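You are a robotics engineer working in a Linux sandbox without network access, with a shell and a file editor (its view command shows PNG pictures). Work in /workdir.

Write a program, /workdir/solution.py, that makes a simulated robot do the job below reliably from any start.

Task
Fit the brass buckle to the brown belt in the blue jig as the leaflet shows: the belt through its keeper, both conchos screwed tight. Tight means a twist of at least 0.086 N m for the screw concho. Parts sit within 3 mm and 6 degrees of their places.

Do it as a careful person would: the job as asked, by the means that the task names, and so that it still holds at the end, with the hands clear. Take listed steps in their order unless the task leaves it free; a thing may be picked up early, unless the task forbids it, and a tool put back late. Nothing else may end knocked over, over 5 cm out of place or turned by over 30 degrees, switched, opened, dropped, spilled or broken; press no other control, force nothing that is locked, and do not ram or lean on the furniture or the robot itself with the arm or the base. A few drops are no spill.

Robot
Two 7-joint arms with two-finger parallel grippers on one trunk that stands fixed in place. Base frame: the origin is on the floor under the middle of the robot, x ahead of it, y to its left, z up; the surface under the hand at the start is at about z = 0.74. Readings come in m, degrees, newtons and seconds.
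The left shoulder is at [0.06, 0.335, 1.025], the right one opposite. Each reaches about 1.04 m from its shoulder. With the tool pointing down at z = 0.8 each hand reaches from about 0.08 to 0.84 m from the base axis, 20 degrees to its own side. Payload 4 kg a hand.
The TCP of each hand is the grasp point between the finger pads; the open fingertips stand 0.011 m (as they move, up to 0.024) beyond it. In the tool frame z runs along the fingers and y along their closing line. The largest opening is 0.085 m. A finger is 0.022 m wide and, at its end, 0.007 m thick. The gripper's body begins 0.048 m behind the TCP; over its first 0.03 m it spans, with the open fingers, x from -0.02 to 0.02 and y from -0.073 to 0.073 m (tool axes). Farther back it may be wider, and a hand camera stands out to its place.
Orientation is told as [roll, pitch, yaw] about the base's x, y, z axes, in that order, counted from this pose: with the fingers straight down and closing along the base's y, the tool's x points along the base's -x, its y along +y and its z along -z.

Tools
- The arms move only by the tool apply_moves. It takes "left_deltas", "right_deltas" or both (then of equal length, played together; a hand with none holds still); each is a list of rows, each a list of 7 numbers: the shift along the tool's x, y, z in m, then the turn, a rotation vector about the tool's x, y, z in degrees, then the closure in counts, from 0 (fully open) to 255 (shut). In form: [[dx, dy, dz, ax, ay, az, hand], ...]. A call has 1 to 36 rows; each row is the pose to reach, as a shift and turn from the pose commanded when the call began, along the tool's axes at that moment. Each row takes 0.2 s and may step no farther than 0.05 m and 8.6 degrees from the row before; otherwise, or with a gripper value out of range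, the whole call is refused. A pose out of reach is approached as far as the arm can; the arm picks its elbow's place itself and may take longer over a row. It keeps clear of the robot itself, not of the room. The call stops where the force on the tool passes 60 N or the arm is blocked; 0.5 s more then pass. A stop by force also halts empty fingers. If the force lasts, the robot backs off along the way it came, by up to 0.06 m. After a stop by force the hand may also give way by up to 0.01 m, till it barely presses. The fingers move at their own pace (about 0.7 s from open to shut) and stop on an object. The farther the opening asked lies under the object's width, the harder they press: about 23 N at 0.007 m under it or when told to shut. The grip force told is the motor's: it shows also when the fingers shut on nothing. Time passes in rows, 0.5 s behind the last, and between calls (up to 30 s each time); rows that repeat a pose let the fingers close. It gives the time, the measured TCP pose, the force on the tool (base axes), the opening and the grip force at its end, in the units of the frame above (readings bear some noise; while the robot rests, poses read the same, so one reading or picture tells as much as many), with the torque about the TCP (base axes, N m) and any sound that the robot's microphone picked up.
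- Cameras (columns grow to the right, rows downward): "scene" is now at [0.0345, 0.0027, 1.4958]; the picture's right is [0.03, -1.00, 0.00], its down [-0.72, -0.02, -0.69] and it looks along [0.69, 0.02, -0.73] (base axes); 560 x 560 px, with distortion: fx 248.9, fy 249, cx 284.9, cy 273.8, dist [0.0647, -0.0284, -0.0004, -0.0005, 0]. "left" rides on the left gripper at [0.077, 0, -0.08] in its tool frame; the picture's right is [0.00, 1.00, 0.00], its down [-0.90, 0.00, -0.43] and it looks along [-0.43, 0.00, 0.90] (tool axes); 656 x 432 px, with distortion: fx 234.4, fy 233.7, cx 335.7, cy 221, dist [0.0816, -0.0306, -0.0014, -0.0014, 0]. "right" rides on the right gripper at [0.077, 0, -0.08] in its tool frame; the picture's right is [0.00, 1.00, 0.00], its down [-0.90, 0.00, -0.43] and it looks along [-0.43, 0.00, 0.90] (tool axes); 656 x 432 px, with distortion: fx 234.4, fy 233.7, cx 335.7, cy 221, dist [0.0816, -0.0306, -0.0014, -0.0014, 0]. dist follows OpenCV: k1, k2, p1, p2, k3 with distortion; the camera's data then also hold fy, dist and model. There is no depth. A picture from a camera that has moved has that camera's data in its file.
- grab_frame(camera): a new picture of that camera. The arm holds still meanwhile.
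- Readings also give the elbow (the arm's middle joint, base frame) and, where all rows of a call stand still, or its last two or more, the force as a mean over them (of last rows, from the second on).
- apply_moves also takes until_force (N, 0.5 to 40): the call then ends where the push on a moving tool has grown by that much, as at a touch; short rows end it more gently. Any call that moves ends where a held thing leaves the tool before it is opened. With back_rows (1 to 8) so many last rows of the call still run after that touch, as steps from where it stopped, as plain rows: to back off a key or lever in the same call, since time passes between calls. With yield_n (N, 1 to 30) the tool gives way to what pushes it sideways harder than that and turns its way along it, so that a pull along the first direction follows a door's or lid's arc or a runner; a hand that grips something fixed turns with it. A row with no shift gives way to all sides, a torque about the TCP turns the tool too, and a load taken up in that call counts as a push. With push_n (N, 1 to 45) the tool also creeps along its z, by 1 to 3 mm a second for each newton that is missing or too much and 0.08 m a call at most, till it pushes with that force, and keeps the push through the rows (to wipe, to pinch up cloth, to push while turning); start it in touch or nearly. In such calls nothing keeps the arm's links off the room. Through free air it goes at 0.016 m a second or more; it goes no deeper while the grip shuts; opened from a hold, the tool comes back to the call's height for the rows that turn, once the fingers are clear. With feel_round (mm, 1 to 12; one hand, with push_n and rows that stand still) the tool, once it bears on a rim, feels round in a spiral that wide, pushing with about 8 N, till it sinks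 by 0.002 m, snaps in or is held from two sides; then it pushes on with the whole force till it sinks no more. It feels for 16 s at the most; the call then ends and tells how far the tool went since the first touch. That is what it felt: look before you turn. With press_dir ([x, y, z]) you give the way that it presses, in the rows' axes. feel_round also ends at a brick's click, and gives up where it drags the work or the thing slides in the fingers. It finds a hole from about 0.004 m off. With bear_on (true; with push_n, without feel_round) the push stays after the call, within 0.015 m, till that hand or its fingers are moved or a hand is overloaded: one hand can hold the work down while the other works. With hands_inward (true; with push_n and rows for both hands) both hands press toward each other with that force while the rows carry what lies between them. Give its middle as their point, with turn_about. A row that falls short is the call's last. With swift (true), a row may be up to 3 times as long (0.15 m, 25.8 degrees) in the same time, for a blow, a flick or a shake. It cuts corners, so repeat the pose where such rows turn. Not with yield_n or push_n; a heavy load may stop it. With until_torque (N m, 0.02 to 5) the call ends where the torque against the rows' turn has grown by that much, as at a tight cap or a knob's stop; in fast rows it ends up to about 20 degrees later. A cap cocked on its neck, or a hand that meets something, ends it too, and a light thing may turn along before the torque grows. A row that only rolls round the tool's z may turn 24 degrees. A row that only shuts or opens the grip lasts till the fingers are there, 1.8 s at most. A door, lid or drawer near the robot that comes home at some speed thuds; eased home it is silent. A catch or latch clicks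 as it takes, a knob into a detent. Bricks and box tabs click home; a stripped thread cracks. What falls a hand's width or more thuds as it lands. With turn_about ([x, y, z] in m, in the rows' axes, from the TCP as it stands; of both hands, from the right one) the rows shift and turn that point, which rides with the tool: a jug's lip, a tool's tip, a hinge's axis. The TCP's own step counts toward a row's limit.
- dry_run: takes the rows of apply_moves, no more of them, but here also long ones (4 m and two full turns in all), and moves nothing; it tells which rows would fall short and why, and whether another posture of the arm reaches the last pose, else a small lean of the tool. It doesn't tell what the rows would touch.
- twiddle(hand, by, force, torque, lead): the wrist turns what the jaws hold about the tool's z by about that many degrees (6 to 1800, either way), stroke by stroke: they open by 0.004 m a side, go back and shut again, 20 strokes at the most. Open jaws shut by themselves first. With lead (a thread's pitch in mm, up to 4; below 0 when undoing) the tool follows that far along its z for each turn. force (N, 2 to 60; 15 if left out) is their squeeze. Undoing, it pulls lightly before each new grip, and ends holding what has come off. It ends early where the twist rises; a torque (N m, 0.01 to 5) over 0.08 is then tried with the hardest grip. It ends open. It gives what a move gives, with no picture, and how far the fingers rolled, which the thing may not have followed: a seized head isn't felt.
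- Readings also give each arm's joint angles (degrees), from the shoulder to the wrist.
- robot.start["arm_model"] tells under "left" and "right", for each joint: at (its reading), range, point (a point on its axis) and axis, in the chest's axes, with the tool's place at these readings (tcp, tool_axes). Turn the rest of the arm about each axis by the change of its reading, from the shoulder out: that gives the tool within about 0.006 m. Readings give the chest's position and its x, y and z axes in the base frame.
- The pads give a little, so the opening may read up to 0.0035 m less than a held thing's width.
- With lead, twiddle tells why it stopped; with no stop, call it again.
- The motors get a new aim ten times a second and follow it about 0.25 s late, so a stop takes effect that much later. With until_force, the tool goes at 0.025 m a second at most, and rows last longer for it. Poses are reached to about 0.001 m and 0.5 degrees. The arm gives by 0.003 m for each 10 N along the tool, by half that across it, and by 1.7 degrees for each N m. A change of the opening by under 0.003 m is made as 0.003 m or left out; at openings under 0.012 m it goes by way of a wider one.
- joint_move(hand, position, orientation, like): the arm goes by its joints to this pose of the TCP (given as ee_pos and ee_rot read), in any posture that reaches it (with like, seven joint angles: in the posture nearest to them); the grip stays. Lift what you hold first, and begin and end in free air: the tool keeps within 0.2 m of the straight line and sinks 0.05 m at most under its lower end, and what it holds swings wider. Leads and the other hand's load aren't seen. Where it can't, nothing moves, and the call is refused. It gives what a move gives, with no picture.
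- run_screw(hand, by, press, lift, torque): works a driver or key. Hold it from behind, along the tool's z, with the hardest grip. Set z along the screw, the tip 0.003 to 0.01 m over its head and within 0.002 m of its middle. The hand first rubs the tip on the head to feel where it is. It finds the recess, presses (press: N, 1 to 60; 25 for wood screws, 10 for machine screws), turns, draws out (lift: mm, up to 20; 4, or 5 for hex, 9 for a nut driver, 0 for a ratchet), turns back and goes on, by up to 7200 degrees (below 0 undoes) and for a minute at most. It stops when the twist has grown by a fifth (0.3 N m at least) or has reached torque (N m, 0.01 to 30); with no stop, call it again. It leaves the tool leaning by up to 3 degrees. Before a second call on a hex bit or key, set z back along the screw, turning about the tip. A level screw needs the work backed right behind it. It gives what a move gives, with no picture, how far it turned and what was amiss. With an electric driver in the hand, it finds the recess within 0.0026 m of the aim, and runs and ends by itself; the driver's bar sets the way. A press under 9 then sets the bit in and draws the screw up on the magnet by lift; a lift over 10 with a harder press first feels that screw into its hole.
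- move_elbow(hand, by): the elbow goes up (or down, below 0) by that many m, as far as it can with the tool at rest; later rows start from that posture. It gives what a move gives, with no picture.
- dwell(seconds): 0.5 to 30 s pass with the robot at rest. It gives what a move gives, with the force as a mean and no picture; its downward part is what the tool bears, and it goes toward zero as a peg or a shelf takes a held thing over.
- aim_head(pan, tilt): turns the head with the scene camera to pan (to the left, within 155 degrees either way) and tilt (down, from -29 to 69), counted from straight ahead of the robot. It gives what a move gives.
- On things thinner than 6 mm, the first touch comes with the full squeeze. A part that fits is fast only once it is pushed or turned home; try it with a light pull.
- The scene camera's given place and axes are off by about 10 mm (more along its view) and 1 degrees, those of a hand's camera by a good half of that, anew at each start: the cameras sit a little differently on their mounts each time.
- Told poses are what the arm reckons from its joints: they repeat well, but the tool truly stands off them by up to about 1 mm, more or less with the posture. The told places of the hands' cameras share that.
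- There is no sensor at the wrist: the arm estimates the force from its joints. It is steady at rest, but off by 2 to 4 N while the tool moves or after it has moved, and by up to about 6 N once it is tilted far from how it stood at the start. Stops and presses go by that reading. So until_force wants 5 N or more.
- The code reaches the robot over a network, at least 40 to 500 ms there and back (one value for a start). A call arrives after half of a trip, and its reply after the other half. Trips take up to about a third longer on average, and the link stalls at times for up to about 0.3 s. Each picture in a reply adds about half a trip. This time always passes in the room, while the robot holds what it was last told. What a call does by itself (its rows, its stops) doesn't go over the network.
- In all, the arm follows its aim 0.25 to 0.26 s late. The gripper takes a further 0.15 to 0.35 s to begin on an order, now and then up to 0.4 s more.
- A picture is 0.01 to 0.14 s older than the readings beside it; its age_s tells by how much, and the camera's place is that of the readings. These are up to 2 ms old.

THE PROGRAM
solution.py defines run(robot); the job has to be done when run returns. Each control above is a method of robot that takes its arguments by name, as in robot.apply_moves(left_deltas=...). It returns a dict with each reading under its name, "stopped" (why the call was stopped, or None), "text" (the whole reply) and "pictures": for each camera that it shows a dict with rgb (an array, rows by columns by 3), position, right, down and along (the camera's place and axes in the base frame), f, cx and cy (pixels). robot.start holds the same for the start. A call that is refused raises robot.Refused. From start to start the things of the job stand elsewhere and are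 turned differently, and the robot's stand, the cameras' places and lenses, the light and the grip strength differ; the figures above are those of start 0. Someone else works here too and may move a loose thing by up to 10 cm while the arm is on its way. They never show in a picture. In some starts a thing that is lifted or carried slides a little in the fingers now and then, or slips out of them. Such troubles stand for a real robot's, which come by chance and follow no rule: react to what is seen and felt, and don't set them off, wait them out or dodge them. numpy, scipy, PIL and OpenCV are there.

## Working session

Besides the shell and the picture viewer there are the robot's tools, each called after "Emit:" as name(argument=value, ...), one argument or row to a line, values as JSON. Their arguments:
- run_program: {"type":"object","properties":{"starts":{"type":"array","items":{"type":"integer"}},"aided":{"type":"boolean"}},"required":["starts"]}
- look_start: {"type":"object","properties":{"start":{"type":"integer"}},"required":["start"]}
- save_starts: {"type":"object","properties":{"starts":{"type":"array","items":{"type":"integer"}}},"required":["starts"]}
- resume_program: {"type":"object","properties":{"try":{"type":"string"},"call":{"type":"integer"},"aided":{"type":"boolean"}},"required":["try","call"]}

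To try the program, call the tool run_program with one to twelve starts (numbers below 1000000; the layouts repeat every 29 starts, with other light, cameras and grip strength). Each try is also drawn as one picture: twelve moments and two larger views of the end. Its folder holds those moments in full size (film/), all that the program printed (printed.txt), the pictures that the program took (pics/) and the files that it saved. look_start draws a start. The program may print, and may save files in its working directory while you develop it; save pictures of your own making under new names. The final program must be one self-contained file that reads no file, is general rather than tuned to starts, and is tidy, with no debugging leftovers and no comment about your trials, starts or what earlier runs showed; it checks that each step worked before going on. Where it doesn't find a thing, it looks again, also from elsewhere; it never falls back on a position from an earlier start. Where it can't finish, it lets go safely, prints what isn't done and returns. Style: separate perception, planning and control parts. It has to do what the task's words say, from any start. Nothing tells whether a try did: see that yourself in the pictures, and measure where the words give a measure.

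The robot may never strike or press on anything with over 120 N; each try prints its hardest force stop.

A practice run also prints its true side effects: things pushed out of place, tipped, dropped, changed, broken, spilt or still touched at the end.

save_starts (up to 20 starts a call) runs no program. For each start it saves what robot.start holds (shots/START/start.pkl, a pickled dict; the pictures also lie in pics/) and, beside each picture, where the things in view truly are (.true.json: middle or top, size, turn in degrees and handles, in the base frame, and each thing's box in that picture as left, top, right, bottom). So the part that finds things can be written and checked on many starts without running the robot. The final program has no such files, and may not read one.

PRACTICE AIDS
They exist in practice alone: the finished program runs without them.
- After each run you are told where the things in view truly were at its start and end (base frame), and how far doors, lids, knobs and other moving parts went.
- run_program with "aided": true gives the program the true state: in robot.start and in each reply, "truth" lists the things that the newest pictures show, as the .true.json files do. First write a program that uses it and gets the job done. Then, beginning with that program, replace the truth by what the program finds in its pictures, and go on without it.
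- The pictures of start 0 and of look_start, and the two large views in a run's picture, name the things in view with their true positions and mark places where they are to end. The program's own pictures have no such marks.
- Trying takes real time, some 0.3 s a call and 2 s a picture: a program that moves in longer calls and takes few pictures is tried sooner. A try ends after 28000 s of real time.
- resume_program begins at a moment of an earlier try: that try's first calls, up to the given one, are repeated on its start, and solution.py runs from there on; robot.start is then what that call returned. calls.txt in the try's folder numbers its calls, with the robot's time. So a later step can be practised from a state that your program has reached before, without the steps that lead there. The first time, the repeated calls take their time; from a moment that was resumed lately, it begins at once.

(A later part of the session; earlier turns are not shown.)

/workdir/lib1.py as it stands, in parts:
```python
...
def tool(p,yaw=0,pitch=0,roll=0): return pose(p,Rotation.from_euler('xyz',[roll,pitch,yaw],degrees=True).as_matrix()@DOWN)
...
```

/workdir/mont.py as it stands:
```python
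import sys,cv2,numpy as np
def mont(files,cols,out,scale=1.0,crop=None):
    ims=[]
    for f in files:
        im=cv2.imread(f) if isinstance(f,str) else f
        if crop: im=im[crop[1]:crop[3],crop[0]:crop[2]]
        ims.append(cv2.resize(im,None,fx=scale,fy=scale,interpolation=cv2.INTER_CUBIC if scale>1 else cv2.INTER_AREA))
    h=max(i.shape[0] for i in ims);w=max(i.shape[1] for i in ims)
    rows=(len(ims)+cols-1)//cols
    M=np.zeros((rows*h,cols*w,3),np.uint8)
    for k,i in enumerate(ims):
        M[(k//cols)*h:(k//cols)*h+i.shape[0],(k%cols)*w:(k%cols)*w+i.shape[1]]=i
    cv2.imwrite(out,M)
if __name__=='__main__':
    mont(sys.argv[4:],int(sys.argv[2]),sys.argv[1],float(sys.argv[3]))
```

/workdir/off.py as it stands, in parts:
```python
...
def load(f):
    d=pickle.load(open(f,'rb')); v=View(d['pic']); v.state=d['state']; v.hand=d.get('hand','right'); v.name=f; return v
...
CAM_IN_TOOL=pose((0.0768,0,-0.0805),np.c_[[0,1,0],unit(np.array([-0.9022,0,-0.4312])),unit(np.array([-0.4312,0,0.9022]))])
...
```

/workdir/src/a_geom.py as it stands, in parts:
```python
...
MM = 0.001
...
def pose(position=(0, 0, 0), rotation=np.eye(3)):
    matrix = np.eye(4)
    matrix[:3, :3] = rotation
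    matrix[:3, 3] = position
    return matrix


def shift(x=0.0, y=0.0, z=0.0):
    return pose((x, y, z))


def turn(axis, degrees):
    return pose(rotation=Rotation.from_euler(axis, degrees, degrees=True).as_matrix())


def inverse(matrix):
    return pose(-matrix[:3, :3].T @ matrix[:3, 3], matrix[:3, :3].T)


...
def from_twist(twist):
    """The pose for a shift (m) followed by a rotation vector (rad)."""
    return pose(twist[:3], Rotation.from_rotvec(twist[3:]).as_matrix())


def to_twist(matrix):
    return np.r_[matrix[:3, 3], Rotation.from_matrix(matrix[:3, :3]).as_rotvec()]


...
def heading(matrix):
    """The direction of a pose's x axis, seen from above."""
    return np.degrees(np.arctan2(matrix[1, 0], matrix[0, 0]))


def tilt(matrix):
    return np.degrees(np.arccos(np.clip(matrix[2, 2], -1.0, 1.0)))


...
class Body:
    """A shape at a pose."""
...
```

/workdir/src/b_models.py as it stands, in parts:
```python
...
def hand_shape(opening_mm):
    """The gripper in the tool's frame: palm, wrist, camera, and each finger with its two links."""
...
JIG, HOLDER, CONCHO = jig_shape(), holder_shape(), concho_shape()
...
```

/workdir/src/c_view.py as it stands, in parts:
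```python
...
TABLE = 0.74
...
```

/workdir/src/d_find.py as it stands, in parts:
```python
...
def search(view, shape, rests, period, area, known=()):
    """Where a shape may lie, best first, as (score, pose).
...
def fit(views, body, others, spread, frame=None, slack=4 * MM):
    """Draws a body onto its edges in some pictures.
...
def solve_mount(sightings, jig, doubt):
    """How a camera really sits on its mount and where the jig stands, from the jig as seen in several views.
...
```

View /workdir/v/m.png

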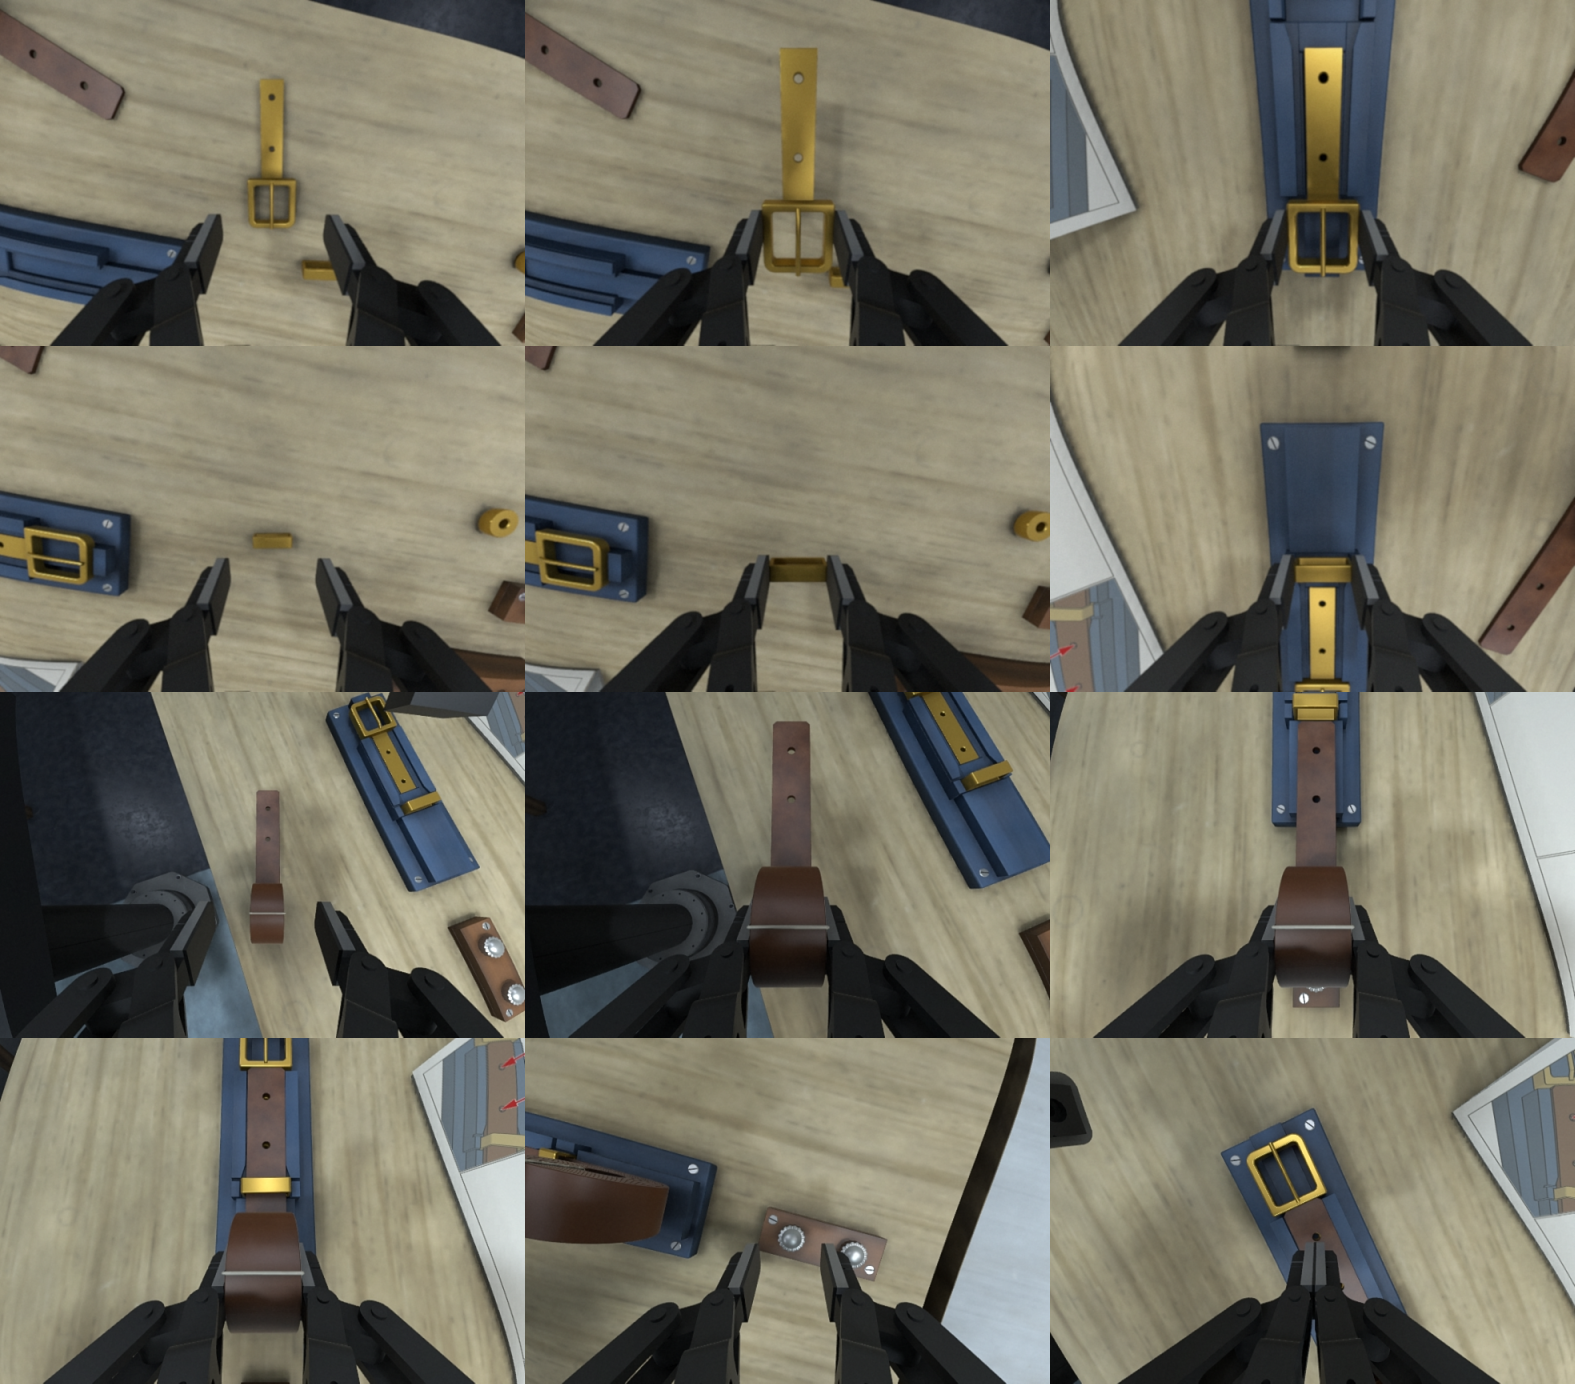

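```bash
cd /workdir; cat > t2.py <<'EOF'
from off import *
import time
J=pickle.load(open('jig3.pkl','rb'))
print([type(x) for x in J] if isinstance(J,(list,tuple)) else J.keys())
P,poses,mounts=J if isinstance(J,(list,tuple)) else (J['P'],J['poses'],J['mounts'])
area=lambda p: 0.35<p[0]<0.95 and abs(p[1])<0.7
S={}
for run,key in (('004_start0','0r'),('005_start1','1l')):
    print(key,'ref mount',(to_twist(mounts[key])*[1e3,1e3,1e3,57.3,57.3,57.3]).round(2))
    S[key]=[]
    for f in sorted(glob.glob(f'runs/{run}/snap_j*.pkl')):
        v=load(f); tool=v.told@inverse(CAM_IN_TOOL); v.screens=[Body(hand_shape(85),tool)]
        t0=time.time()
        r=search(v,JIG,[shift(z=TABLE)],180,area)
        if not r: print(f,'none'); continue
        sc,Pj=r[0]; t1=time.time()
        fits=[fit([v],Body(JIG,Pj@turn('z',a)),[],(8,8,12,1.2,1.2,3),frame=Pj@turn('z',a),slack=8*MM) for a in (0,180)]
        b=max(fits,key=lambda x:x.match)
        sd=np.sqrt(np.diag(b.covariance))*[1e3,1e3,1e3,57.3,57.3,57.3]
        print(f[-7:-4],(tool[:3,3]*1000).round(),round(heading(tool)),round(180-tilt(tool)),f'{sc:.2f}',[round(x.match,2) for x in fits],(b.pose[:3,3]*1000).round(1),round(heading(b.pose),2),round(tilt(b.pose),2),sd.round(2),f'{t1-t0:.1f} {time.time()-t1:.1f}')
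        S[key].append((v,b))
pickle.dump({k:[(v.name,b.pose,b.covariance,b.match) for v,b in s] for k,s in S.items()},open('t2.pkl','wb'))
EOF
python3 t2.py
```

```text
[<class 'dict'>, <class 'dict'>, <class 'dict'>]
0r ref mount [ 2.88  1.36  5.01  0.59 -0.22  0.04]
j00 [704. -29. 849.] -180 0 0.84 [np.float64(0.49), np.float64(0.93)] [702.5  -1.5 745.1] -89.8 0.48 [0.15 0.1  0.14 0.17 0.12 0.07] 0.2 1.1
j01 [711.  -4. 827.] -180 0 0.81 [np.float64(0.45), np.float64(0.92)] [702.5  -1.6 745.3] -89.83 0.37 [0.18 0.08 0.1  0.14 0.11 0.06] 0.2 1.2
j02 [725. -71. 800.] 180 0 0.59 [np.float64(0.27), np.float64(0.9)] [702.4  -2.1 744.9] -89.76 0.64 [0.1  0.17 0.26 0.18 0.15 0.09] 0.1 1.0
j03 [737. -57. 802.] 180 0 0.84 [np.float64(0.3), np.float64(0.68)] [704.5  -2.3 742. ] -90.78 1.43 [0.14 0.16 0.27 0.2  0.13 0.08] 0.1 1.2
j04 [737. -57. 802.] 180 0 0.83 [np.float64(0.37), np.float64(0.65)] [704.7  -2.3 741.8] -90.89 1.6 [0.15 0.17 0.28 0.2  0.14 0.09] 0.2 1.3
j05 [736. -55. 802.] 180 0 0.84 [np.float64(0.31), np.float64(0.64)] [704.7  -2.4 741.6] -90.82 1.5 [0.15 0.17 0.27 0.2  0.14 0.09] 0.1 1.3
j06 [735. -56. 802.] 180 0 0.82 [np.float64(0.34), np.float64(0.65)] [704.7  -2.4 741.9] -90.8 1.38 [0.14 0.16 0.26 0.2  0.13 0.08] 0.1 1.3
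j07 [732. -69. 802.] 180 2 0.75 [np.float64(0.35), np.float64(0.87)] [702.   -1.9 745.6] -89.78 0.45 [0.11 0.05 0.12 0.16 0.1  0.04] 0.2 1.2
j08 [731. -71. 801.] 180 2 0.77 [np.float64(0.29), np.float64(0.91)] [702.4  -1.9 745.6] -89.69 0.51 [0.08 0.11 0.17 0.16 0.12 0.07] 0.2 1.1
j09 [730. -71. 802.] 180 2 0.78 [np.float64(0.32), np.float64(0.92)] [702.2  -2.  745.3] -89.66 0.48 [0.08 0.11 0.17 0.16 0.12 0.07] 0.2 1.1
j10 [704. -30. 830.] -180 20 0.84 [np.float64(0.53), np.float64(0.94)] [701.2  -1.7 744.1] -89.69 0.47 [0.15 0.09 0.11 0.15 0.08 0.06] 0.2 1.3
j11 [705. -30. 839.] -142 3 0.81 [np.float64(0.31), np.float64(0.55)] [708.3 -13.4 738.5] -87.35 4.57 [0.22 0.22 0.38 0.25 0.23 0.14] 0.2 1.2
j12 [705. -30. 838.] -141 3 0.80 [np.float64(0.36), np.float64(0.66)] [709.5  -7.2 736.8] -88.16 4.41 [0.37 0.24 0.43 0.26 0.33 0.18] 0.2 1.1
j13 [705. -30. 837.] -141 3 0.77 [np.float64(0.35), np.float64(0.64)] [708.7  -6.  737.7] -88.61 3.78 [0.44 0.27 0.5  0.26 0.36 0.2 ] 0.2 1.3
j14 [704. -29. 837.] -140 3 0.70 [np.float64(0.41), np.float64(0.6)] [711.1   9.1 734.6] -87.86 4.61 [0.38 0.22 0.39 0.25 0.3  0.16] 0.2 1.0
j15 [703. -30. 837.] -140 3 0.68 [np.float64(0.43), np.float64(0.63)] [7.066e+02 3.000e-01 7.417e+02] -88.73 2.23 [0.23 0.18 0.3  0.25 0.17 0.1 ] 0.2 1.0
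j16 [703. -30. 836.] -140 3 0.67 [np.float64(0.35), np.float64(0.59)] [710.6   9.4 734.9] -87.9 4.5 [0.36 0.23 0.4  0.25 0.31 0.17] 0.3 1.1
j17 [702. -30. 835.] -139 3 0.66 [np.float64(0.41), np.float64(0.51)] [710.7  23.1 735.7] -88.61 3.16 [0.68 0.45 0.82 0.38 0.38 0.23] 0.2 1.0
j18 [704. -31. 881.] 180 0 0.86 [np.float64(0.57), np.float64(0.9)] [703.2  -1.5 745.7] -89.75 0.69 [0.16 0.11 0.17 0.22 0.15 0.09] 0.2 1.1
j19 [705. -30. 839.] 135 0 0.17 [np.float64(0.08), np.float64(0.1)] [655.6  45.4 753.8] -129.52 3.14 [0.19 0.14 0.22 0.41 0.16 0.05] 0.2 0.9
j20 [705. -49. 840.] 90 0 0.16 [np.float64(0.1), np.float64(0.13)] [ 661.3 -107.4  747.3] -140.88 3.38 [0.23 0.42 0.47 0.56 0.36 0.2 ] 0.2 0.9
j21 [704. -70. 800.] 90 0 0.09 [np.float64(0.06), np.float64(0.09)] [696.2 -77.3 744.5] -179.73 0.49 [0.12 0.19 0.34 0.42 0.24 0.15] 0.1 1.2
j22 [704.   0. 800.] 90 0 0.16 [np.float64(0.1), np.float64(0.11)] [666.8 -81.1 747.8] -162.74 2.58 [0.49 0.74 0.47 0.4  0.36 0.43] 0.1 0.8
j23 [705. -70. 810.] 90 30 0.88 [np.float64(0.56), np.float64(0.94)] [ 7.019e+02 -7.000e-01  7.452e+02] -89.88 0.57 [0.11 0.06 0.16 0.23 0.11 0.03] 0.2 1.1
j24 [705.  -9. 810.] 90 30 0.79 [np.float64(0.59), np.float64(0.96)] [ 7.020e+02 -3.000e-01  7.461e+02] -89.9 0.7 [0.1  0.06 0.17 0.22 0.12 0.04] 0.2 0.9
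j25 [704. -30. 831.] 90 45 0.70 [np.float64(0.49), np.float64(0.52)] [701.8  40.6 745.3] -89.96 0.52 [1.1  0.07 0.26 0.33 0.19 0.04] 0.2 0.9
j26 [704. -31. 830.] 90 7 0.11 [np.float64(0.05), np.float64(0.06)] [661.2  43.7 742.1] -170.05 2.07 [0.13 0.21 0.22 0.5  0.17 0.08] 0.1 1.0
j27 [704. -80. 860.] 120 0 0.18 [np.float64(0.1), np.float64(0.1)] [655.3 -26.2 743.2] 48.12 3.78 [0.16 0.23 0.31 0.57 0.19 0.11] 0.2 1.0
j28 [ 704. -129.  880.] -180 0 0.86 [np.float64(0.43), np.float64(0.89)] [702.8  -1.7 745.7] -89.73 0.75 [0.15 0.19 0.34 0.25 0.14 0.09] 0.2 1.0
1l ref mount [-8.2  -3.64  2.78  0.05 -0.38 -0.01]
j00 [655. 100. 850.] 180 0 0.84 [np.float64(0.53), np.float64(0.88)] [657.5 109.1 744.7] -90.06 0.2 [0.18 0.11 0.14 0.18 0.14 0.08] 0.3 1.1
j01 [706. 140. 801.] -180 0 0.77 [np.float64(0.59), np.float64(0.87)] [657.6 108.8 744.4] -89.93 0.35 [0.11 0.05 0.09 0.15 0.07 0.03] 0.2 1.3
j02 [685. 100. 800.] 180 25 -1.00 [np.float64(0.13), np.float64(0.13)] [630.9 101.4 747.2] 178.38 0.18 [0.14 0.11 0.24 0.27 0.11 0.09] 0.1 1.0
j03 [686. 180. 800.] -180 25 -1.00 [np.float64(0.17), np.float64(0.18)] [617.7 130.8 741.6] -171.44 8.62 [0.18 0.36 0.33 0.29 0.18 0.2 ] 0.2 0.9
j04 [685.  20. 800.] 180 25 -1.00 [np.float64(0.14), np.float64(0.15)] [519.5  37.6 791.7] -173.71 5.89 [0.15 0.28 0.3  0.11 0.14 0.15] 0.2 0.6
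j05 [696. 100. 815.] -180 45 -1.00 [np.float64(0.13), np.float64(0.13)] [606.2  89.8 749.2] -176.82 5.93 [0.48 0.14 0.18 0.23 0.13 0.13] 0.1 0.8
j06 [ 696. -139.  819.] 180 45 -1.00 [np.float64(0.28), np.float64(0.27)] [536.1 -52.5 776.2] -2.4 3.0 [0.32 1.17 1.01 0.27 0.51 0.66] 0.1 0.4
j07 [ 656. -131.  800.] 180 10 -1.00 [np.float64(0.23), np.float64(0.23)] [662.1  20.1 738.7] 0.39 2.79 [0.53 0.57 0.44 0.36 0.41 0.44] 0.1 0.7
j08 [656. 100. 820.] -90 0 0.16 [np.float64(0.17), np.float64(0.2)] [562.4 175.2 750.6] -35.86 0.77 [0.43 0.55 0.59 0.71 0.42 0.25] 0.2 0.7
j09 [656. 179. 800.] -90 0 0.10 [np.float64(0.11), np.float64(0.12)] [570.1 101.1 726.3] -179.64 4.54 [0.09 0.17 0.16 0.43 0.18 0.07] 0.2 0.8
j10 [656. 179. 800.] -90 20 0.66 [np.float64(0.63), np.float64(0.86)] [646.  103.4 743.4] -90.08 0.47 [0.1  0.05 0.15 0.2  0.13 0.04] 0.2 0.9
j11 [656. 130. 809.] -90 30 -1.00 [np.float64(0.15), np.float64(0.14)] [643.   66.8 737.2] -2.73 3.24 [0.11 0.35 0.36 0.38 0.12 0.13] 0.1 0.6
j12 [655. 240. 810.] -90 30 -1.00 [np.float64(0.14), np.float64(0.17)] [548.2 155.5 761.9] -153.38 9.94 [0.16 0.6  0.36 0.2  0.18 0.28] 0.1 0.8
j13 [636. 129. 830.] -40 0 0.16 [np.float64(0.16), np.float64(0.2)] [577.5 132.1 749.6] -158.5 2.83 [0.2  0.36 0.34 0.46 0.37 0.23] 0.1 0.9
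j14 [616. 100. 830.] 0 20 0.83 [np.float64(0.62), np.float64(0.92)] [651.7  90.2 743.7] -90.09 0.53 [0.17 0.06 0.11 0.2  0.12 0.03] 0.2 1.1
j15 [636. 101. 840.] 45 0 0.66 [np.float64(0.58), np.float64(0.71)] [660.6  63.9 744.8] -89.93 0.36 [0.39 0.1  0.3  0.29 0.19 0.05] 0.2 1.0
j16 [656.  99. 810.] 90 0 0.16 [np.float64(0.15), np.float64(0.15)] [649.2  40.4 762.9] 3.3 8.02 [0.14 0.33 0.18 0.27 0.16 0.21] 0.2 0.8
j17 [655.  50. 810.] 90 30 -1.00 [np.float64(0.14), np.float64(0.12)] [664.  104.4 735.2] 2.66 2.19 [0.13 0.19 0.19 0.32 0.14 0.09] 0.1 1.2
j18 [655. 160. 810.] 90 30 -1.00 [np.float64(0.2), np.float64(0.15)] [665.4 207.4 750. ] 2.83 3.68 [0.09 0.16 0.15 0.18 0.11 0.1 ] 0.1 1.2
```

```bash
cd /workdir; cat > t3.py <<'EOF'
from off import *
import time
np.set_printoptions(suppress=True,linewidth=200)
P,poses,mounts=pickle.load(open('jig3.pkl','rb'))
print(poses.keys())
U=np.array([1e3,1e3,1e3,57.3,57.3,57.3])
rng=np.random.default_rng(0)
for run,key,sets in (('004_start0','0r',[[18,10,11,19,23],[18,12,27,24],[0,12,22,24,10],range(29)]),('005_start1','1l',[[0,2,8,14,16],[0,2,9,16],[0,3,10,17],range(19)])):
    print(key,'ref mount',(to_twist(mounts[key])*U).round(2))
    Pj=[p for k,p in poses.items() if str(k)[0]==key[0]][0]@shift(1.05*MM)
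    print(Pj[:3,3],heading(Pj))
    S=[]
    for f in sorted(glob.glob(f'runs/{run}/snap_j*.pkl')):
        v=load(f); tool=v.told@inverse(CAM_IN_TOOL); v.screens=[Body(hand_shape(85),tool)]
        v.pose=v.told@mounts[key]
        P0=Pj@from_twist(rng.normal(size=6)*[3,3,2,.3,.3,.5]/U)
        b=fit([v],Body(JIG,P0),[],(8,8,8,1.2,1.2,2),frame=P0,slack=8*MM)
        print(f[-7:-4],(tool[:3,3]*1000).round(),round(heading(tool)),round(180-tilt(tool)),round(b.match,2),(to_twist(inverse(Pj)@P0)*U)[:3].round(1),(to_twist(inverse(Pj)@b.pose)*U).round(2))
        S.append((v,b))
    for s in sets:
        m,j,e=solve_mount([S[i] for i in s],Pj@shift(0.01,0.01),0.03)
        print(list(s)[:6],(to_twist(m)*U).round(2),(to_twist(inverse(Pj)@j)*U).round(2),round(e,2))
EOF
python3 t3.py
```

```text
dict_keys(['0r', '1l'])
0r ref mount [ 2.88  1.36  5.01  0.59 -0.22  0.04]
[0.70428661 0.00051072 0.7407973 ] -89.92303683017633
j00 [704. -29. 849.] -180 0 0.93 [ 0.4 -0.4  1.3] [-0.11 -0.26 -0.46 -0.09 -0.13 -0.01]
j01 [711.  -4. 827.] -180 0 0.92 [ 3.9  2.8 -1.4] [-0.07 -0.04 -0.15 -0.22 -0.1  -0.04]
j02 [725. -71. 800.] 180 0 0.56 [-7.  -0.7 -2.5] [-2.88 -1.37  1.96 -1.24 -2.17 -1.62]
j03 [737. -57. 802.] 180 0 0.9 [ 1.2  3.1 -0.3] [-0.08 -0.27  0.23 -0.22  0.01  0.02]
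j04 [737. -57. 802.] 180 0 0.92 [ 2.7  0.3 -1.5] [-0.1  -0.22  0.19 -0.27  0.03  0.02]
j05 [736. -55. 802.] 180 0 0.94 [-3.  -0.6 -0.3] [-0.02 -0.21 -0.13 -0.21  0.   -0.01]
j06 [735. -56. 802.] 180 0 0.9 [-2.  -0.4  1.6] [ 0.14  0.03 -0.22 -0.19  0.05  0.04]
j07 [732. -69. 802.] 180 2 0.9 [4.  2.3 0.5] [ 0.26 -0.05 -0.23 -0.13  0.13  0.12]
j08 [731. -71. 801.] 180 2 0.91 [5.4 3.9 0.7] [ 0.12  0.08  0.09 -0.21  0.23  0.14]
j09 [730. -71. 802.] 180 2 0.72 [-3.9  1.2  0.9] [ 0.38  1.09 -1.99 -0.49 -0.78 -0.49]
j10 [704. -30. 830.] -180 20 0.93 [-1.3 -3.5  3.5] [-0.05  0.14 -0.26 -0.16 -0.01  0.06]
j11 [705. -30. 839.] -142 3 0.84 [4.8 4.  1.3] [-0.19  0.09 -0.25  0.07  0.11  0.11]
j12 [705. -30. 838.] -141 3 0.82 [ 3.  -1.9  3.6] [ 0.08  0.38 -0.25  0.08  0.08  0.09]
j13 [705. -30. 837.] -141 3 0.85 [0.1 6.  0.4] [-0.19  0.03 -0.16  0.13  0.14  0.14]
j14 [704. -29. 837.] -140 3 0.83 [-3.8  1.9  1.2] [-0.02  0.44 -0.44  0.1   0.12  0.11]
j15 [703. -30. 837.] -140 3 0.85 [-0.9  4.7 -0.9] [-0.15  0.15 -0.27  0.14  0.16  0.13]
j16 [703. -30. 836.] -140 3 0.84 [ 0.5 -1.8 -2.7] [-0.19 -0.06 -0.19  0.05  0.09  0.11]
j17 [702. -30. 835.] -139 3 0.83 [-0.5 -3.2  1.7] [-0.19  0.26 -0.28  0.05  0.05  0.06]
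j18 [704. -31. 881.] 180 0 0.9 [-6.8  1.2 -1.2] [ 0.02  0.17  0.11  0.11 -0.07  0.04]
j19 [705. -30. 839.] 135 0 0.91 [ 2.1 -2.3  2.8] [-0.09  0.16 -0.08 -0.08 -0.07 -0.04]
j20 [705. -49. 840.] 90 0 0.99 [2.4 2.5 0.2] [ 0.02  0.   -0.1  -0.07 -0.21 -0.03]
j21 [704. -70. 800.] 90 0 0.95 [-4.3  0.8 -1.1] [ 0.03  0.1  -0.43 -0.03 -0.22 -0.05]
j22 [704.   0. 800.] 90 0 0.94 [ 1.1  4.  -0. ] [ 0.26  0.24 -0.27  0.04 -0.11 -0.05]
j23 [705. -70. 810.] 90 30 0.94 [-7.1  3.7  0.7] [ 0.35 -0.2  -0.21 -0.04  0.03  0.02]
j24 [705.  -9. 810.] 90 30 0.96 [ 1.  -1.1 -3.8] [ 0.03 -0.05  0.02  0.07 -0.07  0.  ]
j25 [704. -30. 831.] 90 45 0.94 [-0.9  0.3 -1.7] [ 0.09 -0.26 -0.02 -0.13 -0.07  0.02]
j26 [704. -31. 830.] 90 7 0.96 [ 0.9 -0.3 -2.4] [ 0.11  0.09  0.19  0.07 -0.09 -0.07]
j27 [704. -80. 860.] 120 0 0.96 [-1.6 -0.7  3.6] [-0.36 -0.14  0.41  0.01 -0.   -0.05]
j28 [ 704. -129.  880.] -180 0 0.89 [4.9 2.8 2.1] [ 0.23 -0.03 -0.3   0.19  0.04  0.08]
[18, 10, 11, 19, 23] [ 2.86  0.89  5.43  0.57 -0.19  0.03] [-0.14 -0.01 -0.69  0.    0.    0.05] 0.26
[18, 12, 27, 24] [ 3.31  1.21  5.9   0.62 -0.24  0.09] [-0.33  0.31 -0.83  0.    0.   -0.04] 0.14
[0, 12, 22, 24, 10] [ 2.87  1.34  5.19  0.61 -0.21  0.04] [ 0.02  0.12 -0.47  0.    0.    0.03] 0.32
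[0, 1, 2, 3, 4, 5] [ 2.94  1.17  5.21  0.58 -0.22  0.05] [-0.06  0.01 -0.38  0.    0.    0.  ] 0.38
1l ref mount [-8.2  -3.64  2.78  0.05 -0.38 -0.01]
[0.65531759 0.09957632 0.74025534] -90.11590336246023
j00 [655. 100. 850.] 180 0 0.88 [ 1.8 -0.5 -2.9] [ 0.02 -0.03  0.25 -0.12 -0.17 -0.1 ]
j01 [706. 140. 801.] -180 0 0.87 [-0.6 -3.1  1.2] [-0.12  0.07  0.19 -0.17 -0.02  0.02]
j02 [685. 100. 800.] 180 25 0.66 [-1.4  4.2  0.7] [ 0.12 -0.05 -0.01 -0.13  0.02  0.07]
j03 [686. 180. 800.] -180 25 0.68 [ 3.3 -0.2 -0.6] [-0.22  0.25 -0.28  0.07 -0.01  0.03]
j04 [685.  20. 800.] 180 25 0.7 [-1.4  1.8 -1.3] [ 0.22  0.04 -0.   -0.23 -0.02  0.08]
j05 [696. 100. 815.] -180 45 0.73 [ 2.4 -1.4  0.3] [-0.08 -0.27 -0.08 -0.01 -0.02 -0.1 ]
j06 [ 696. -139.  819.] 180 45 0.53 [ 0.4  6.9 -1.6] [ 11.43 -10.37   8.15   1.39  -0.    -2.39]
j07 [ 656. -131.  800.] 180 10 0.43 [-0.  -1.7 -1.7] [ 5.19 -7.9   6.34 -0.22  0.03  0.13]
j08 [656. 100. 820.] -90 0 0.85 [-1.9  2.  -1. ] [-0.49  0.01 -0.06 -0.01 -0.01 -0.03]
j09 [656. 179. 800.] -90 0 0.87 [-1.4 -3.  -1.4] [-0.2  -0.04 -0.08 -0.18  0.13 -0.01]
j10 [656. 179. 800.] -90 20 0.86 [-3.8 -3.5 -3.5] [-0.25 -0.05  0.01 -0.08  0.11  0.  ]
j11 [656. 130. 809.] -90 30 0.73 [ 3.9 -1.   1.7] [-1.09  0.08 -0.33 -0.25 -0.   -0.06]
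j12 [655. 240. 810.] -90 30 0.86 [-1.1  7.7 -0.6] [-0.19 -0.15 -0.12  0.   -0.01 -0.03]
j13 [636. 129. 830.] -40 0 0.84 [ 3.2 -2.8  1.6] [-0.07  0.02  0.14  0.12 -0.06  0.05]
j14 [616. 100. 830.] 0 20 0.92 [-2.5  7.  -1.4] [-0.09 -0.13  0.28 -0.12 -0.13 -0.  ]
j15 [636. 101. 840.] 45 0 0.91 [-0.   2.3 -1.2] [-0.24  0.   -0.05 -0.04 -0.06  0.06]
j16 [656.  99. 810.] 90 0 0.87 [ 8.3  3.1 -1.6] [ 0.09 -0.01 -0.21 -0.05 -0.09 -0.03]
j17 [655.  50. 810.] 90 30 0.76 [ 0.1 -2.2 -2.6] [ 0.61 -0.02 -0.34 -0.06 -0.06 -0.01]
j18 [655. 160. 810.] 90 30 0.75 [-0.7 -1.6 -5.9] [ 0.24 -0.13 -0.42 -0.24 -0.   -0.02]
[0, 2, 8, 14, 16] [-8.   -3.81  2.92  0.06 -0.43  0.05] [-0.04 -0.01 -0.17  0.   -0.   -0.08] 0.22
[0, 2, 9, 16] [-8.17 -3.76  2.93  0.07 -0.37 -0.04] [ 0.   -0.02 -0.23  0.   -0.    0.04] 0.24
[0, 3, 10, 17] [-8.3  -3.62  2.64  0.11 -0.37  0.03] [ 0.05 -0.06 -0.06  0.   -0.   -0.03] 0.38
[0, 1, 2, 3, 4, 5] [-7.93 -3.57  2.57  0.07 -0.49  0.12] [-0.1  -0.16  0.18  0.   -0.   -0.16] 0.38
```

```bash
cd /workdir; for r in 011 012 013 014; do echo == $r; grep -E "tw|TRUTH|^     " runs/${r}_start0/printed.txt | sed -E 's/err \[[^]]*\] //' | cut -c1-420 | tail -n 16; done
```

```text
== 011
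   TRUTH screw concho [0.705, -0.266, 0.758] -90.0 0 [0.749, 0.767]
200 r tw [704.6, -2.2, 795.3] [0.4, -0.5, -150.4] F [0.7, 1.6, 0.7] T [-0.29, 0.22, -0.1] o 0.0328 0.1 fingers rolled: 180.0 strokes: 3
   TRUTH screw concho [0.705, -0.002, 0.771] -71.0 0 [0.762, 0.78]
   TRUTH screw concho [0.705, -0.266, 0.758] -90.0 0 [0.749, 0.767]
220 r tw [705.7, -1.8, 795.0] [0.7, -0.4, -150.5] F [-0.1, -0.9, 1.5] T [0.09, -0.06, -0.09] o 0.0328 0.0 fingers rolled: 180.0 strokes: 3
   TRUTH screw concho [0.705, -0.003, 0.771] 109.0 0 [0.761, 0.78]
   TRUTH screw concho [0.705, -0.266, 0.758] -90.0 0 [0.749, 0.767]
240 r tw [705.3, -1.3, 794.6] [0.8, -0.4, -150.8] F [0.4, 0.9, 0.8] T [-0.09, 0.1, -0.18] o 0.0328 0.1 fingers rolled: 180.0 strokes: 3
   TRUTH screw concho [0.705, -0.002, 0.77] -71.0 0 [0.761, 0.779]
   TRUTH screw concho [0.705, -0.266, 0.758] -90.0 0 [0.749, 0.767]
258 r tw [704.4, -1.2, 795.2] [0.8, -0.4, -150.5] F [1.1, -0.2, 1.3] T [-0.04, 0.11, -0.04] o 0.0328 0.0 fingers rolled: 180.0 strokes: 3
   TRUTH screw concho [0.705, -0.002, 0.77] 109.0 0 [0.761, 0.779]
   TRUTH screw concho [0.705, -0.266, 0.758] -90.0 0 [0.749, 0.767]
273 r tw [704.0, -1.6, 795.0] [1.0, -0.6, -144.3] F [0.4, 1.2, 1.2] T [-0.2, -0.05, -0.12] o 0.0324 0.1 fingers rolled: 42.0 strokes: 2 stopped: the twist at the wrist rose to the torque asked for
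   TRUTH screw concho [0.705, -0.002, 0.77] 52.0 0 [0.761, 0.779]
   TRUTH screw concho [0.705, -0.266, 0.758] -90.0 0 [0.749, 0.767]
== 012
     [(54.0, [0.761, 0.779])]
     [(49.0, [0.761, 0.779])]
     [(44.0, [0.761, 0.779])]
     [(42.0, [0.761, 0.779])]
     [(39.0, [0.761, 0.779])]
     [(39.0, [0.761, 0.779])]
     [(38.0, [0.761, 0.779])]
     [(38.0, [0.761, 0.779])]
     [(38.0, [0.761, 0.779])]
     [(38.0, [0.761, 0.779])]
     [(38.0, [0.761, 0.779])]
     [(37.0, [0.761, 0.779])]
   TRUTH brass buckle [0.705, 0.052, 0.765] -91.0 0 [0.76, 0.769]
   TRUTH drilled belt strap [0.705, -0.03, 0.797] -90.0 0 [0.764, 0.83]
   TRUTH screw concho [0.705, -0.002, 0.77] 37.0 0 [0.761, 0.779]
   TRUTH screw concho [0.705, -0.266, 0.758] -90.0 0 [0.749, 0.767]
== 013
     [(38.0, [0.761, 0.779])]
     [(38.0, [0.761, 0.779])]
     [(38.0, [0.761, 0.779])]
     [(38.0, [0.761, 0.779])]
     [(38.0, [0.761, 0.779])]
     [(38.0, [0.761, 0.779])]
     [(38.0, [0.761, 0.779])]
     [(38.0, [0.761, 0.779])]
     [(38.0, [0.761, 0.779])]
     [(38.0, [0.761, 0.779])]
     [(38.0, [0.761, 0.779])]
     [(38.0, [0.761, 0.779])]
     [(38.0, [0.761, 0.779])]
   TRUTH brass buckle [0.705, 0.052, 0.765] -90.0 0 [0.76, 0.769]
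   TRUTH drilled belt strap [0.706, -0.03, 0.797] -89.0 0 [0.764, 0.83]
   TRUTH screw concho [0.705, -0.002, 0.77] 38.0 0 [0.761, 0.779]
== 014
     [([0.705, 0.042, 0.772], 170.0, 0, [0.763, 0.782])]
     [([0.705, 0.042, 0.772], 90.0, 0, [0.763, 0.781])]
     [([0.705, 0.042, 0.772], 90.0, 0, [0.763, 0.781])]
     [([0.705, 0.042, 0.77], 131.0, 0, [0.761, 0.779])]
     [([0.705, 0.042, 0.77], 77.0, 0, [0.761, 0.779])]
     [([0.705, 0.042, 0.77], 76.0, 0, [0.761, 0.779])]
     [([0.705, 0.042, 0.77], 76.0, 0, [0.761, 0.779])]
     [([0.705, 0.042, 0.77], 75.0, 0, [0.761, 0.779])]
475 r tw 0.12 [702.9, 39.2, 795.9] [-7.0, 21.1, -165.3] F [1.4, 1.1, 1.4] T [-0.13, 0.32, -0.18] o 0.0324 0.0 fingers rolled: 11.0 strokes: 2 stopped: the twist at the wrist rose to the torque asked for
     [([0.705, 0.042, 0.77], 75.0, 0, [0.761, 0.779])]
490 r tw 0.12 [701.1, 37.7, 803.0] [-6.6, 21.3, -165.4] F [1.3, 0.8, 2.3] T [-0.01, 0.32, -0.15] o 0.0 13.2 fingers rolled: 0.0 strokes: 1 stopped: the grip shut on nothing
     [([0.705, 0.042, 0.77], 76.0, 0, [0.761, 0.779])]
   TRUTH brass buckle [0.705, 0.052, 0.765] -90.0 0 [0.76, 0.769]
   TRUTH drilled belt strap [0.706, -0.03, 0.797] -89.0 0 [0.764, 0.83]
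   TRUTH screw concho [0.705, -0.002, 0.77] 52.0 0 [0.761, 0.779]
   TRUTH screw concho [0.705, 0.042, 0.77] 76.0 0 [0.761, 0.779]
```

```bash
cd /workdir; for r in 011 012 013; do echo == $r; grep -E " tw" runs/${r}_start0/printed.txt | sed -E 's/err \[[^]]*\] //' | cut -c1-260 | head -n 9; done; grep -E "^     |jaw|turn" runs/014_start0/printed.txt | sed -E 's/err \[[^]]*\] //' | cut -c1-160 | tail -n 24; cat runs/013_start0/calls.txt | tail -12 | cut -c1-200
```

```text
== 011
142 r tw [704.2, -1.6, 795.5] [0.1, -0.4, -150.5] F [0.3, 0.2, 0.5] T [-0.02, -0.01, -0.1] o 0.0328 0.0 fingers rolled: 180.0 strokes: 3
162 r tw [704.6, -2.0, 795.6] [0.2, -0.3, -150.3] F [0.6, 1.3, 0.0] T [-0.23, 0.07, -0.18] o 0.0328 0.1 fingers rolled: 180.0 strokes: 3
181 r tw [704.3, -2.4, 795.4] [0.4, -0.3, -150.2] F [0.1, 0.5, 1.6] T [-0.02, -0.01, -0.04] o 0.0328 0.0 fingers rolled: 180.0 strokes: 3
200 r tw [704.6, -2.2, 795.3] [0.4, -0.5, -150.4] F [0.7, 1.6, 0.7] T [-0.29, 0.22, -0.1] o 0.0328 0.1 fingers rolled: 180.0 strokes: 3
220 r tw [705.7, -1.8, 795.0] [0.7, -0.4, -150.5] F [-0.1, -0.9, 1.5] T [0.09, -0.06, -0.09] o 0.0328 0.0 fingers rolled: 180.0 strokes: 3
240 r tw [705.3, -1.3, 794.6] [0.8, -0.4, -150.8] F [0.4, 0.9, 0.8] T [-0.09, 0.1, -0.18] o 0.0328 0.1 fingers rolled: 180.0 strokes: 3
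258 r tw [704.4, -1.2, 795.2] [0.8, -0.4, -150.5] F [1.1, -0.2, 1.3] T [-0.04, 0.11, -0.04] o 0.0328 0.0 fingers rolled: 180.0 strokes: 3
273 r tw [704.0, -1.6, 795.0] [1.0, -0.6, -144.3] F [0.4, 1.2, 1.2] T [-0.2, -0.05, -0.12] o 0.0324 0.1 fingers rolled: 42.0 strokes: 2 stopped: the twist at the wrist rose to the torque asked for
== 012
== 013
273 r tw 0.05 [705.1, -1.7, 792.8] [0.2, 0.2, -147.2] F [0.9, 0.8, 1.0] T [-0.19, 0.04, -0.1] o 0.0328 0.1 fingers rolled: 31.0 strokes: 2 stopped: the twist at the wrist rose to the torque asked for
286 r tw 0.09 [704.5, -1.6, 793.9] [0.1, 0.1, -136.0] F [0.3, 0.5, 0.6] T [-0.07, 0.09, -0.19] o 0.0328 0.1 fingers rolled: 2.0 strokes: 2 stopped: the twist at the wrist rose to the torque asked for
299 r tw 0.12 [703.7, -1.8, 794.1] [0.2, 0.2, -137.4] F [1.3, 0.2, 1.4] T [0.01, 0.07, -0.12] o 0.0328 0.2 fingers rolled: 2.0 strokes: 2 stopped: the twist at the wrist rose to the torque asked for
312 r tw 0.15 [704.3, -2.0, 793.6] [-0.2, 0.0, -148.1] F [0.8, 0.5, 1.6] T [-0.06, 0.12, -0.18] o 0.0328 0.1 fingers rolled: 8.0 strokes: 2 stopped: the twist at the wrist rose to the torque asked for
326 r tw 0.2 [703.6, -2.6, 794.9] [-0.2, 0.1, -156.1] F [0.9, 0.3, 2.0] T [0.0, 0.2, -0.15] o 0.0335 0.2 fingers rolled: 17.0 strokes: 2 stopped: the twist at the wrist rose to the torque asked for
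336 r tw 0.3 [705.3, -1.8, 793.4] [0.2, 0.0, 140.3] F [0.9, 0.7, 1.1] T [-0.14, 0.02, -0.1] o 0.0328 0.0 fingers rolled: 90.0 strokes: 2
416 r turn [701.0, 42.7, 796.0] [-0.2, 22.3, 169.7] F [2.4, -1.4, 3.9] T [0.0, 0.05, -0.25] o 0.022 22.5
417 r jaw [700.1, 43.8, 794.7] [0.0, 21.8, 169.8] F [0.2, 0.5, 2.1] T [0.0, 0.13, -0.22] o 0.0316 0.0
421 r jaw [703.1, 38.8, 795.2] [0.1, 22.2, -110.3] F [2.4, 0.1, 1.9] T [-0.05, 0.13, -0.16] o 0.022 22.8
424 r turn [701.0, 42.9, 795.3] [0.1, 22.2, 169.7] F [2.0, -0.7, 1.5] T [0.12, -0.04, -0.14] o 0.022 22.6
     [([0.705, 0.042, 0.77], 131.0, 0, [0.761, 0.779])]
425 r jaw [699.8, 43.8, 795.4] [0.1, 22.2, 169.7] F [0.6, 0.5, 0.9] T [0.05, 0.14, -0.17] o 0.0316 0.0
429 r jaw [703.1, 38.4, 795.5] [-0.1, 22.1, -110.2] F [2.4, -0.2, 0.5] T [-0.14, 0.2, -0.04] o 0.0216 23.0
432 r turn [699.5, 43.4, 795.6] [0.1, 22.0, 170.0] F [-1.1, -1.2, 2.1] T [-0.15, 0.11, -0.12] o 0.022 22.7
     [([0.705, 0.042, 0.77], 77.0, 0, [0.761, 0.779])]
433 r jaw [700.3, 43.5, 795.2] [0.1, 22.0, 170.0] F [0.9, 0.6, 0.6] T [-0.08, 0.2, -0.25] o 0.0316 0.1
438 r jaw [703.2, 38.9, 795.1] [0.2, 22.1, -110.2] F [2.2, 0.6, 1.9] T [-0.24, 0.19, -0.08] o 0.0216 22.9
440 r turn [699.3, 43.4, 795.2] [0.5, 21.8, 170.0] F [-0.4, -0.4, 1.5] T [-0.04, 0.28, -0.03] o 0.022 23.1
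     [([0.705, 0.042, 0.77], 76.0, 0, [0.761, 0.779])]
442 r jaw [700.3, 43.4, 794.9] [0.1, 22.1, 169.9] F [1.0, 1.3, 1.6] T [-0.11, 0.23, -0.13] o 0.0316 0.0
445 r jaw [703.1, 38.7, 795.7] [0.1, 22.2, -110.1] F [0.9, -1.4, 3.8] T [-0.17, 0.24, -0.18] o 0.0216 22.8
448 r turn [699.6, 43.3, 795.2] [0.1, 22.1, 170.2] F [-1.5, -1.1, 2.0] T [-0.07, 0.1, -0.05] o 0.022 22.6
     [([0.705, 0.042, 0.77], 76.0, 0, [0.761, 0.779])]
450 r jaw [700.1, 43.5, 794.9] [0.1, 22.1, 169.6] F [0.0, 1.6, 1.4] T [-0.22, 0.11, -0.19] o 0.0316 0.0
454 r jaw [703.0, 38.8, 794.9] [0.4, 22.0, -110.0] F [3.2, 1.8, 1.6] T [-0.24, 0.25, 0.0] o 0.0216 22.3
456 r turn [699.8, 43.0, 795.0] [0.3, 22.0, 170.3] F [0.3, -0.7, 0.9] T [-0.14, 0.08, -0.06] o 0.022 23.2
     [([0.705, 0.042, 0.77], 75.0, 0, [0.761, 0.779])]
458 r jaw [699.8, 43.2, 795.0] [0.3, 22.0, 169.7] F [0.1, 0.4, 0.6] T [0.01, -0.01, -0.17] o 0.0324 0.0
     [([0.705, 0.042, 0.77], 75.0, 0, [0.761, 0.779])]
     [([0.705, 0.042, 0.77], 76.0, 0, [0.761, 0.779])]
162 410.7 s apply_moves
163 412.5 s apply_moves
164 413.9 s apply_moves
165 417.9 s apply_moves
166 418.1 s grab_frame
167 427.2 s apply_moves
168 435.4 s apply_moves
169 437.6 s apply_moves
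170 437.7 s grab_frame
171 439.0 s apply_moves
172 439.1 s grab_frame
173 440.4 s apply_moves
```

```bash
cd /workdir; python3 - <<'EOF'
from mont import *
mont([f'shots/{s}/pics/000_scene.png' for s in (3,4,12,13,15,16)],2,'v/m.png',2.0,crop=(60,70,460,370))
EOF
```

```text
(no output)
```

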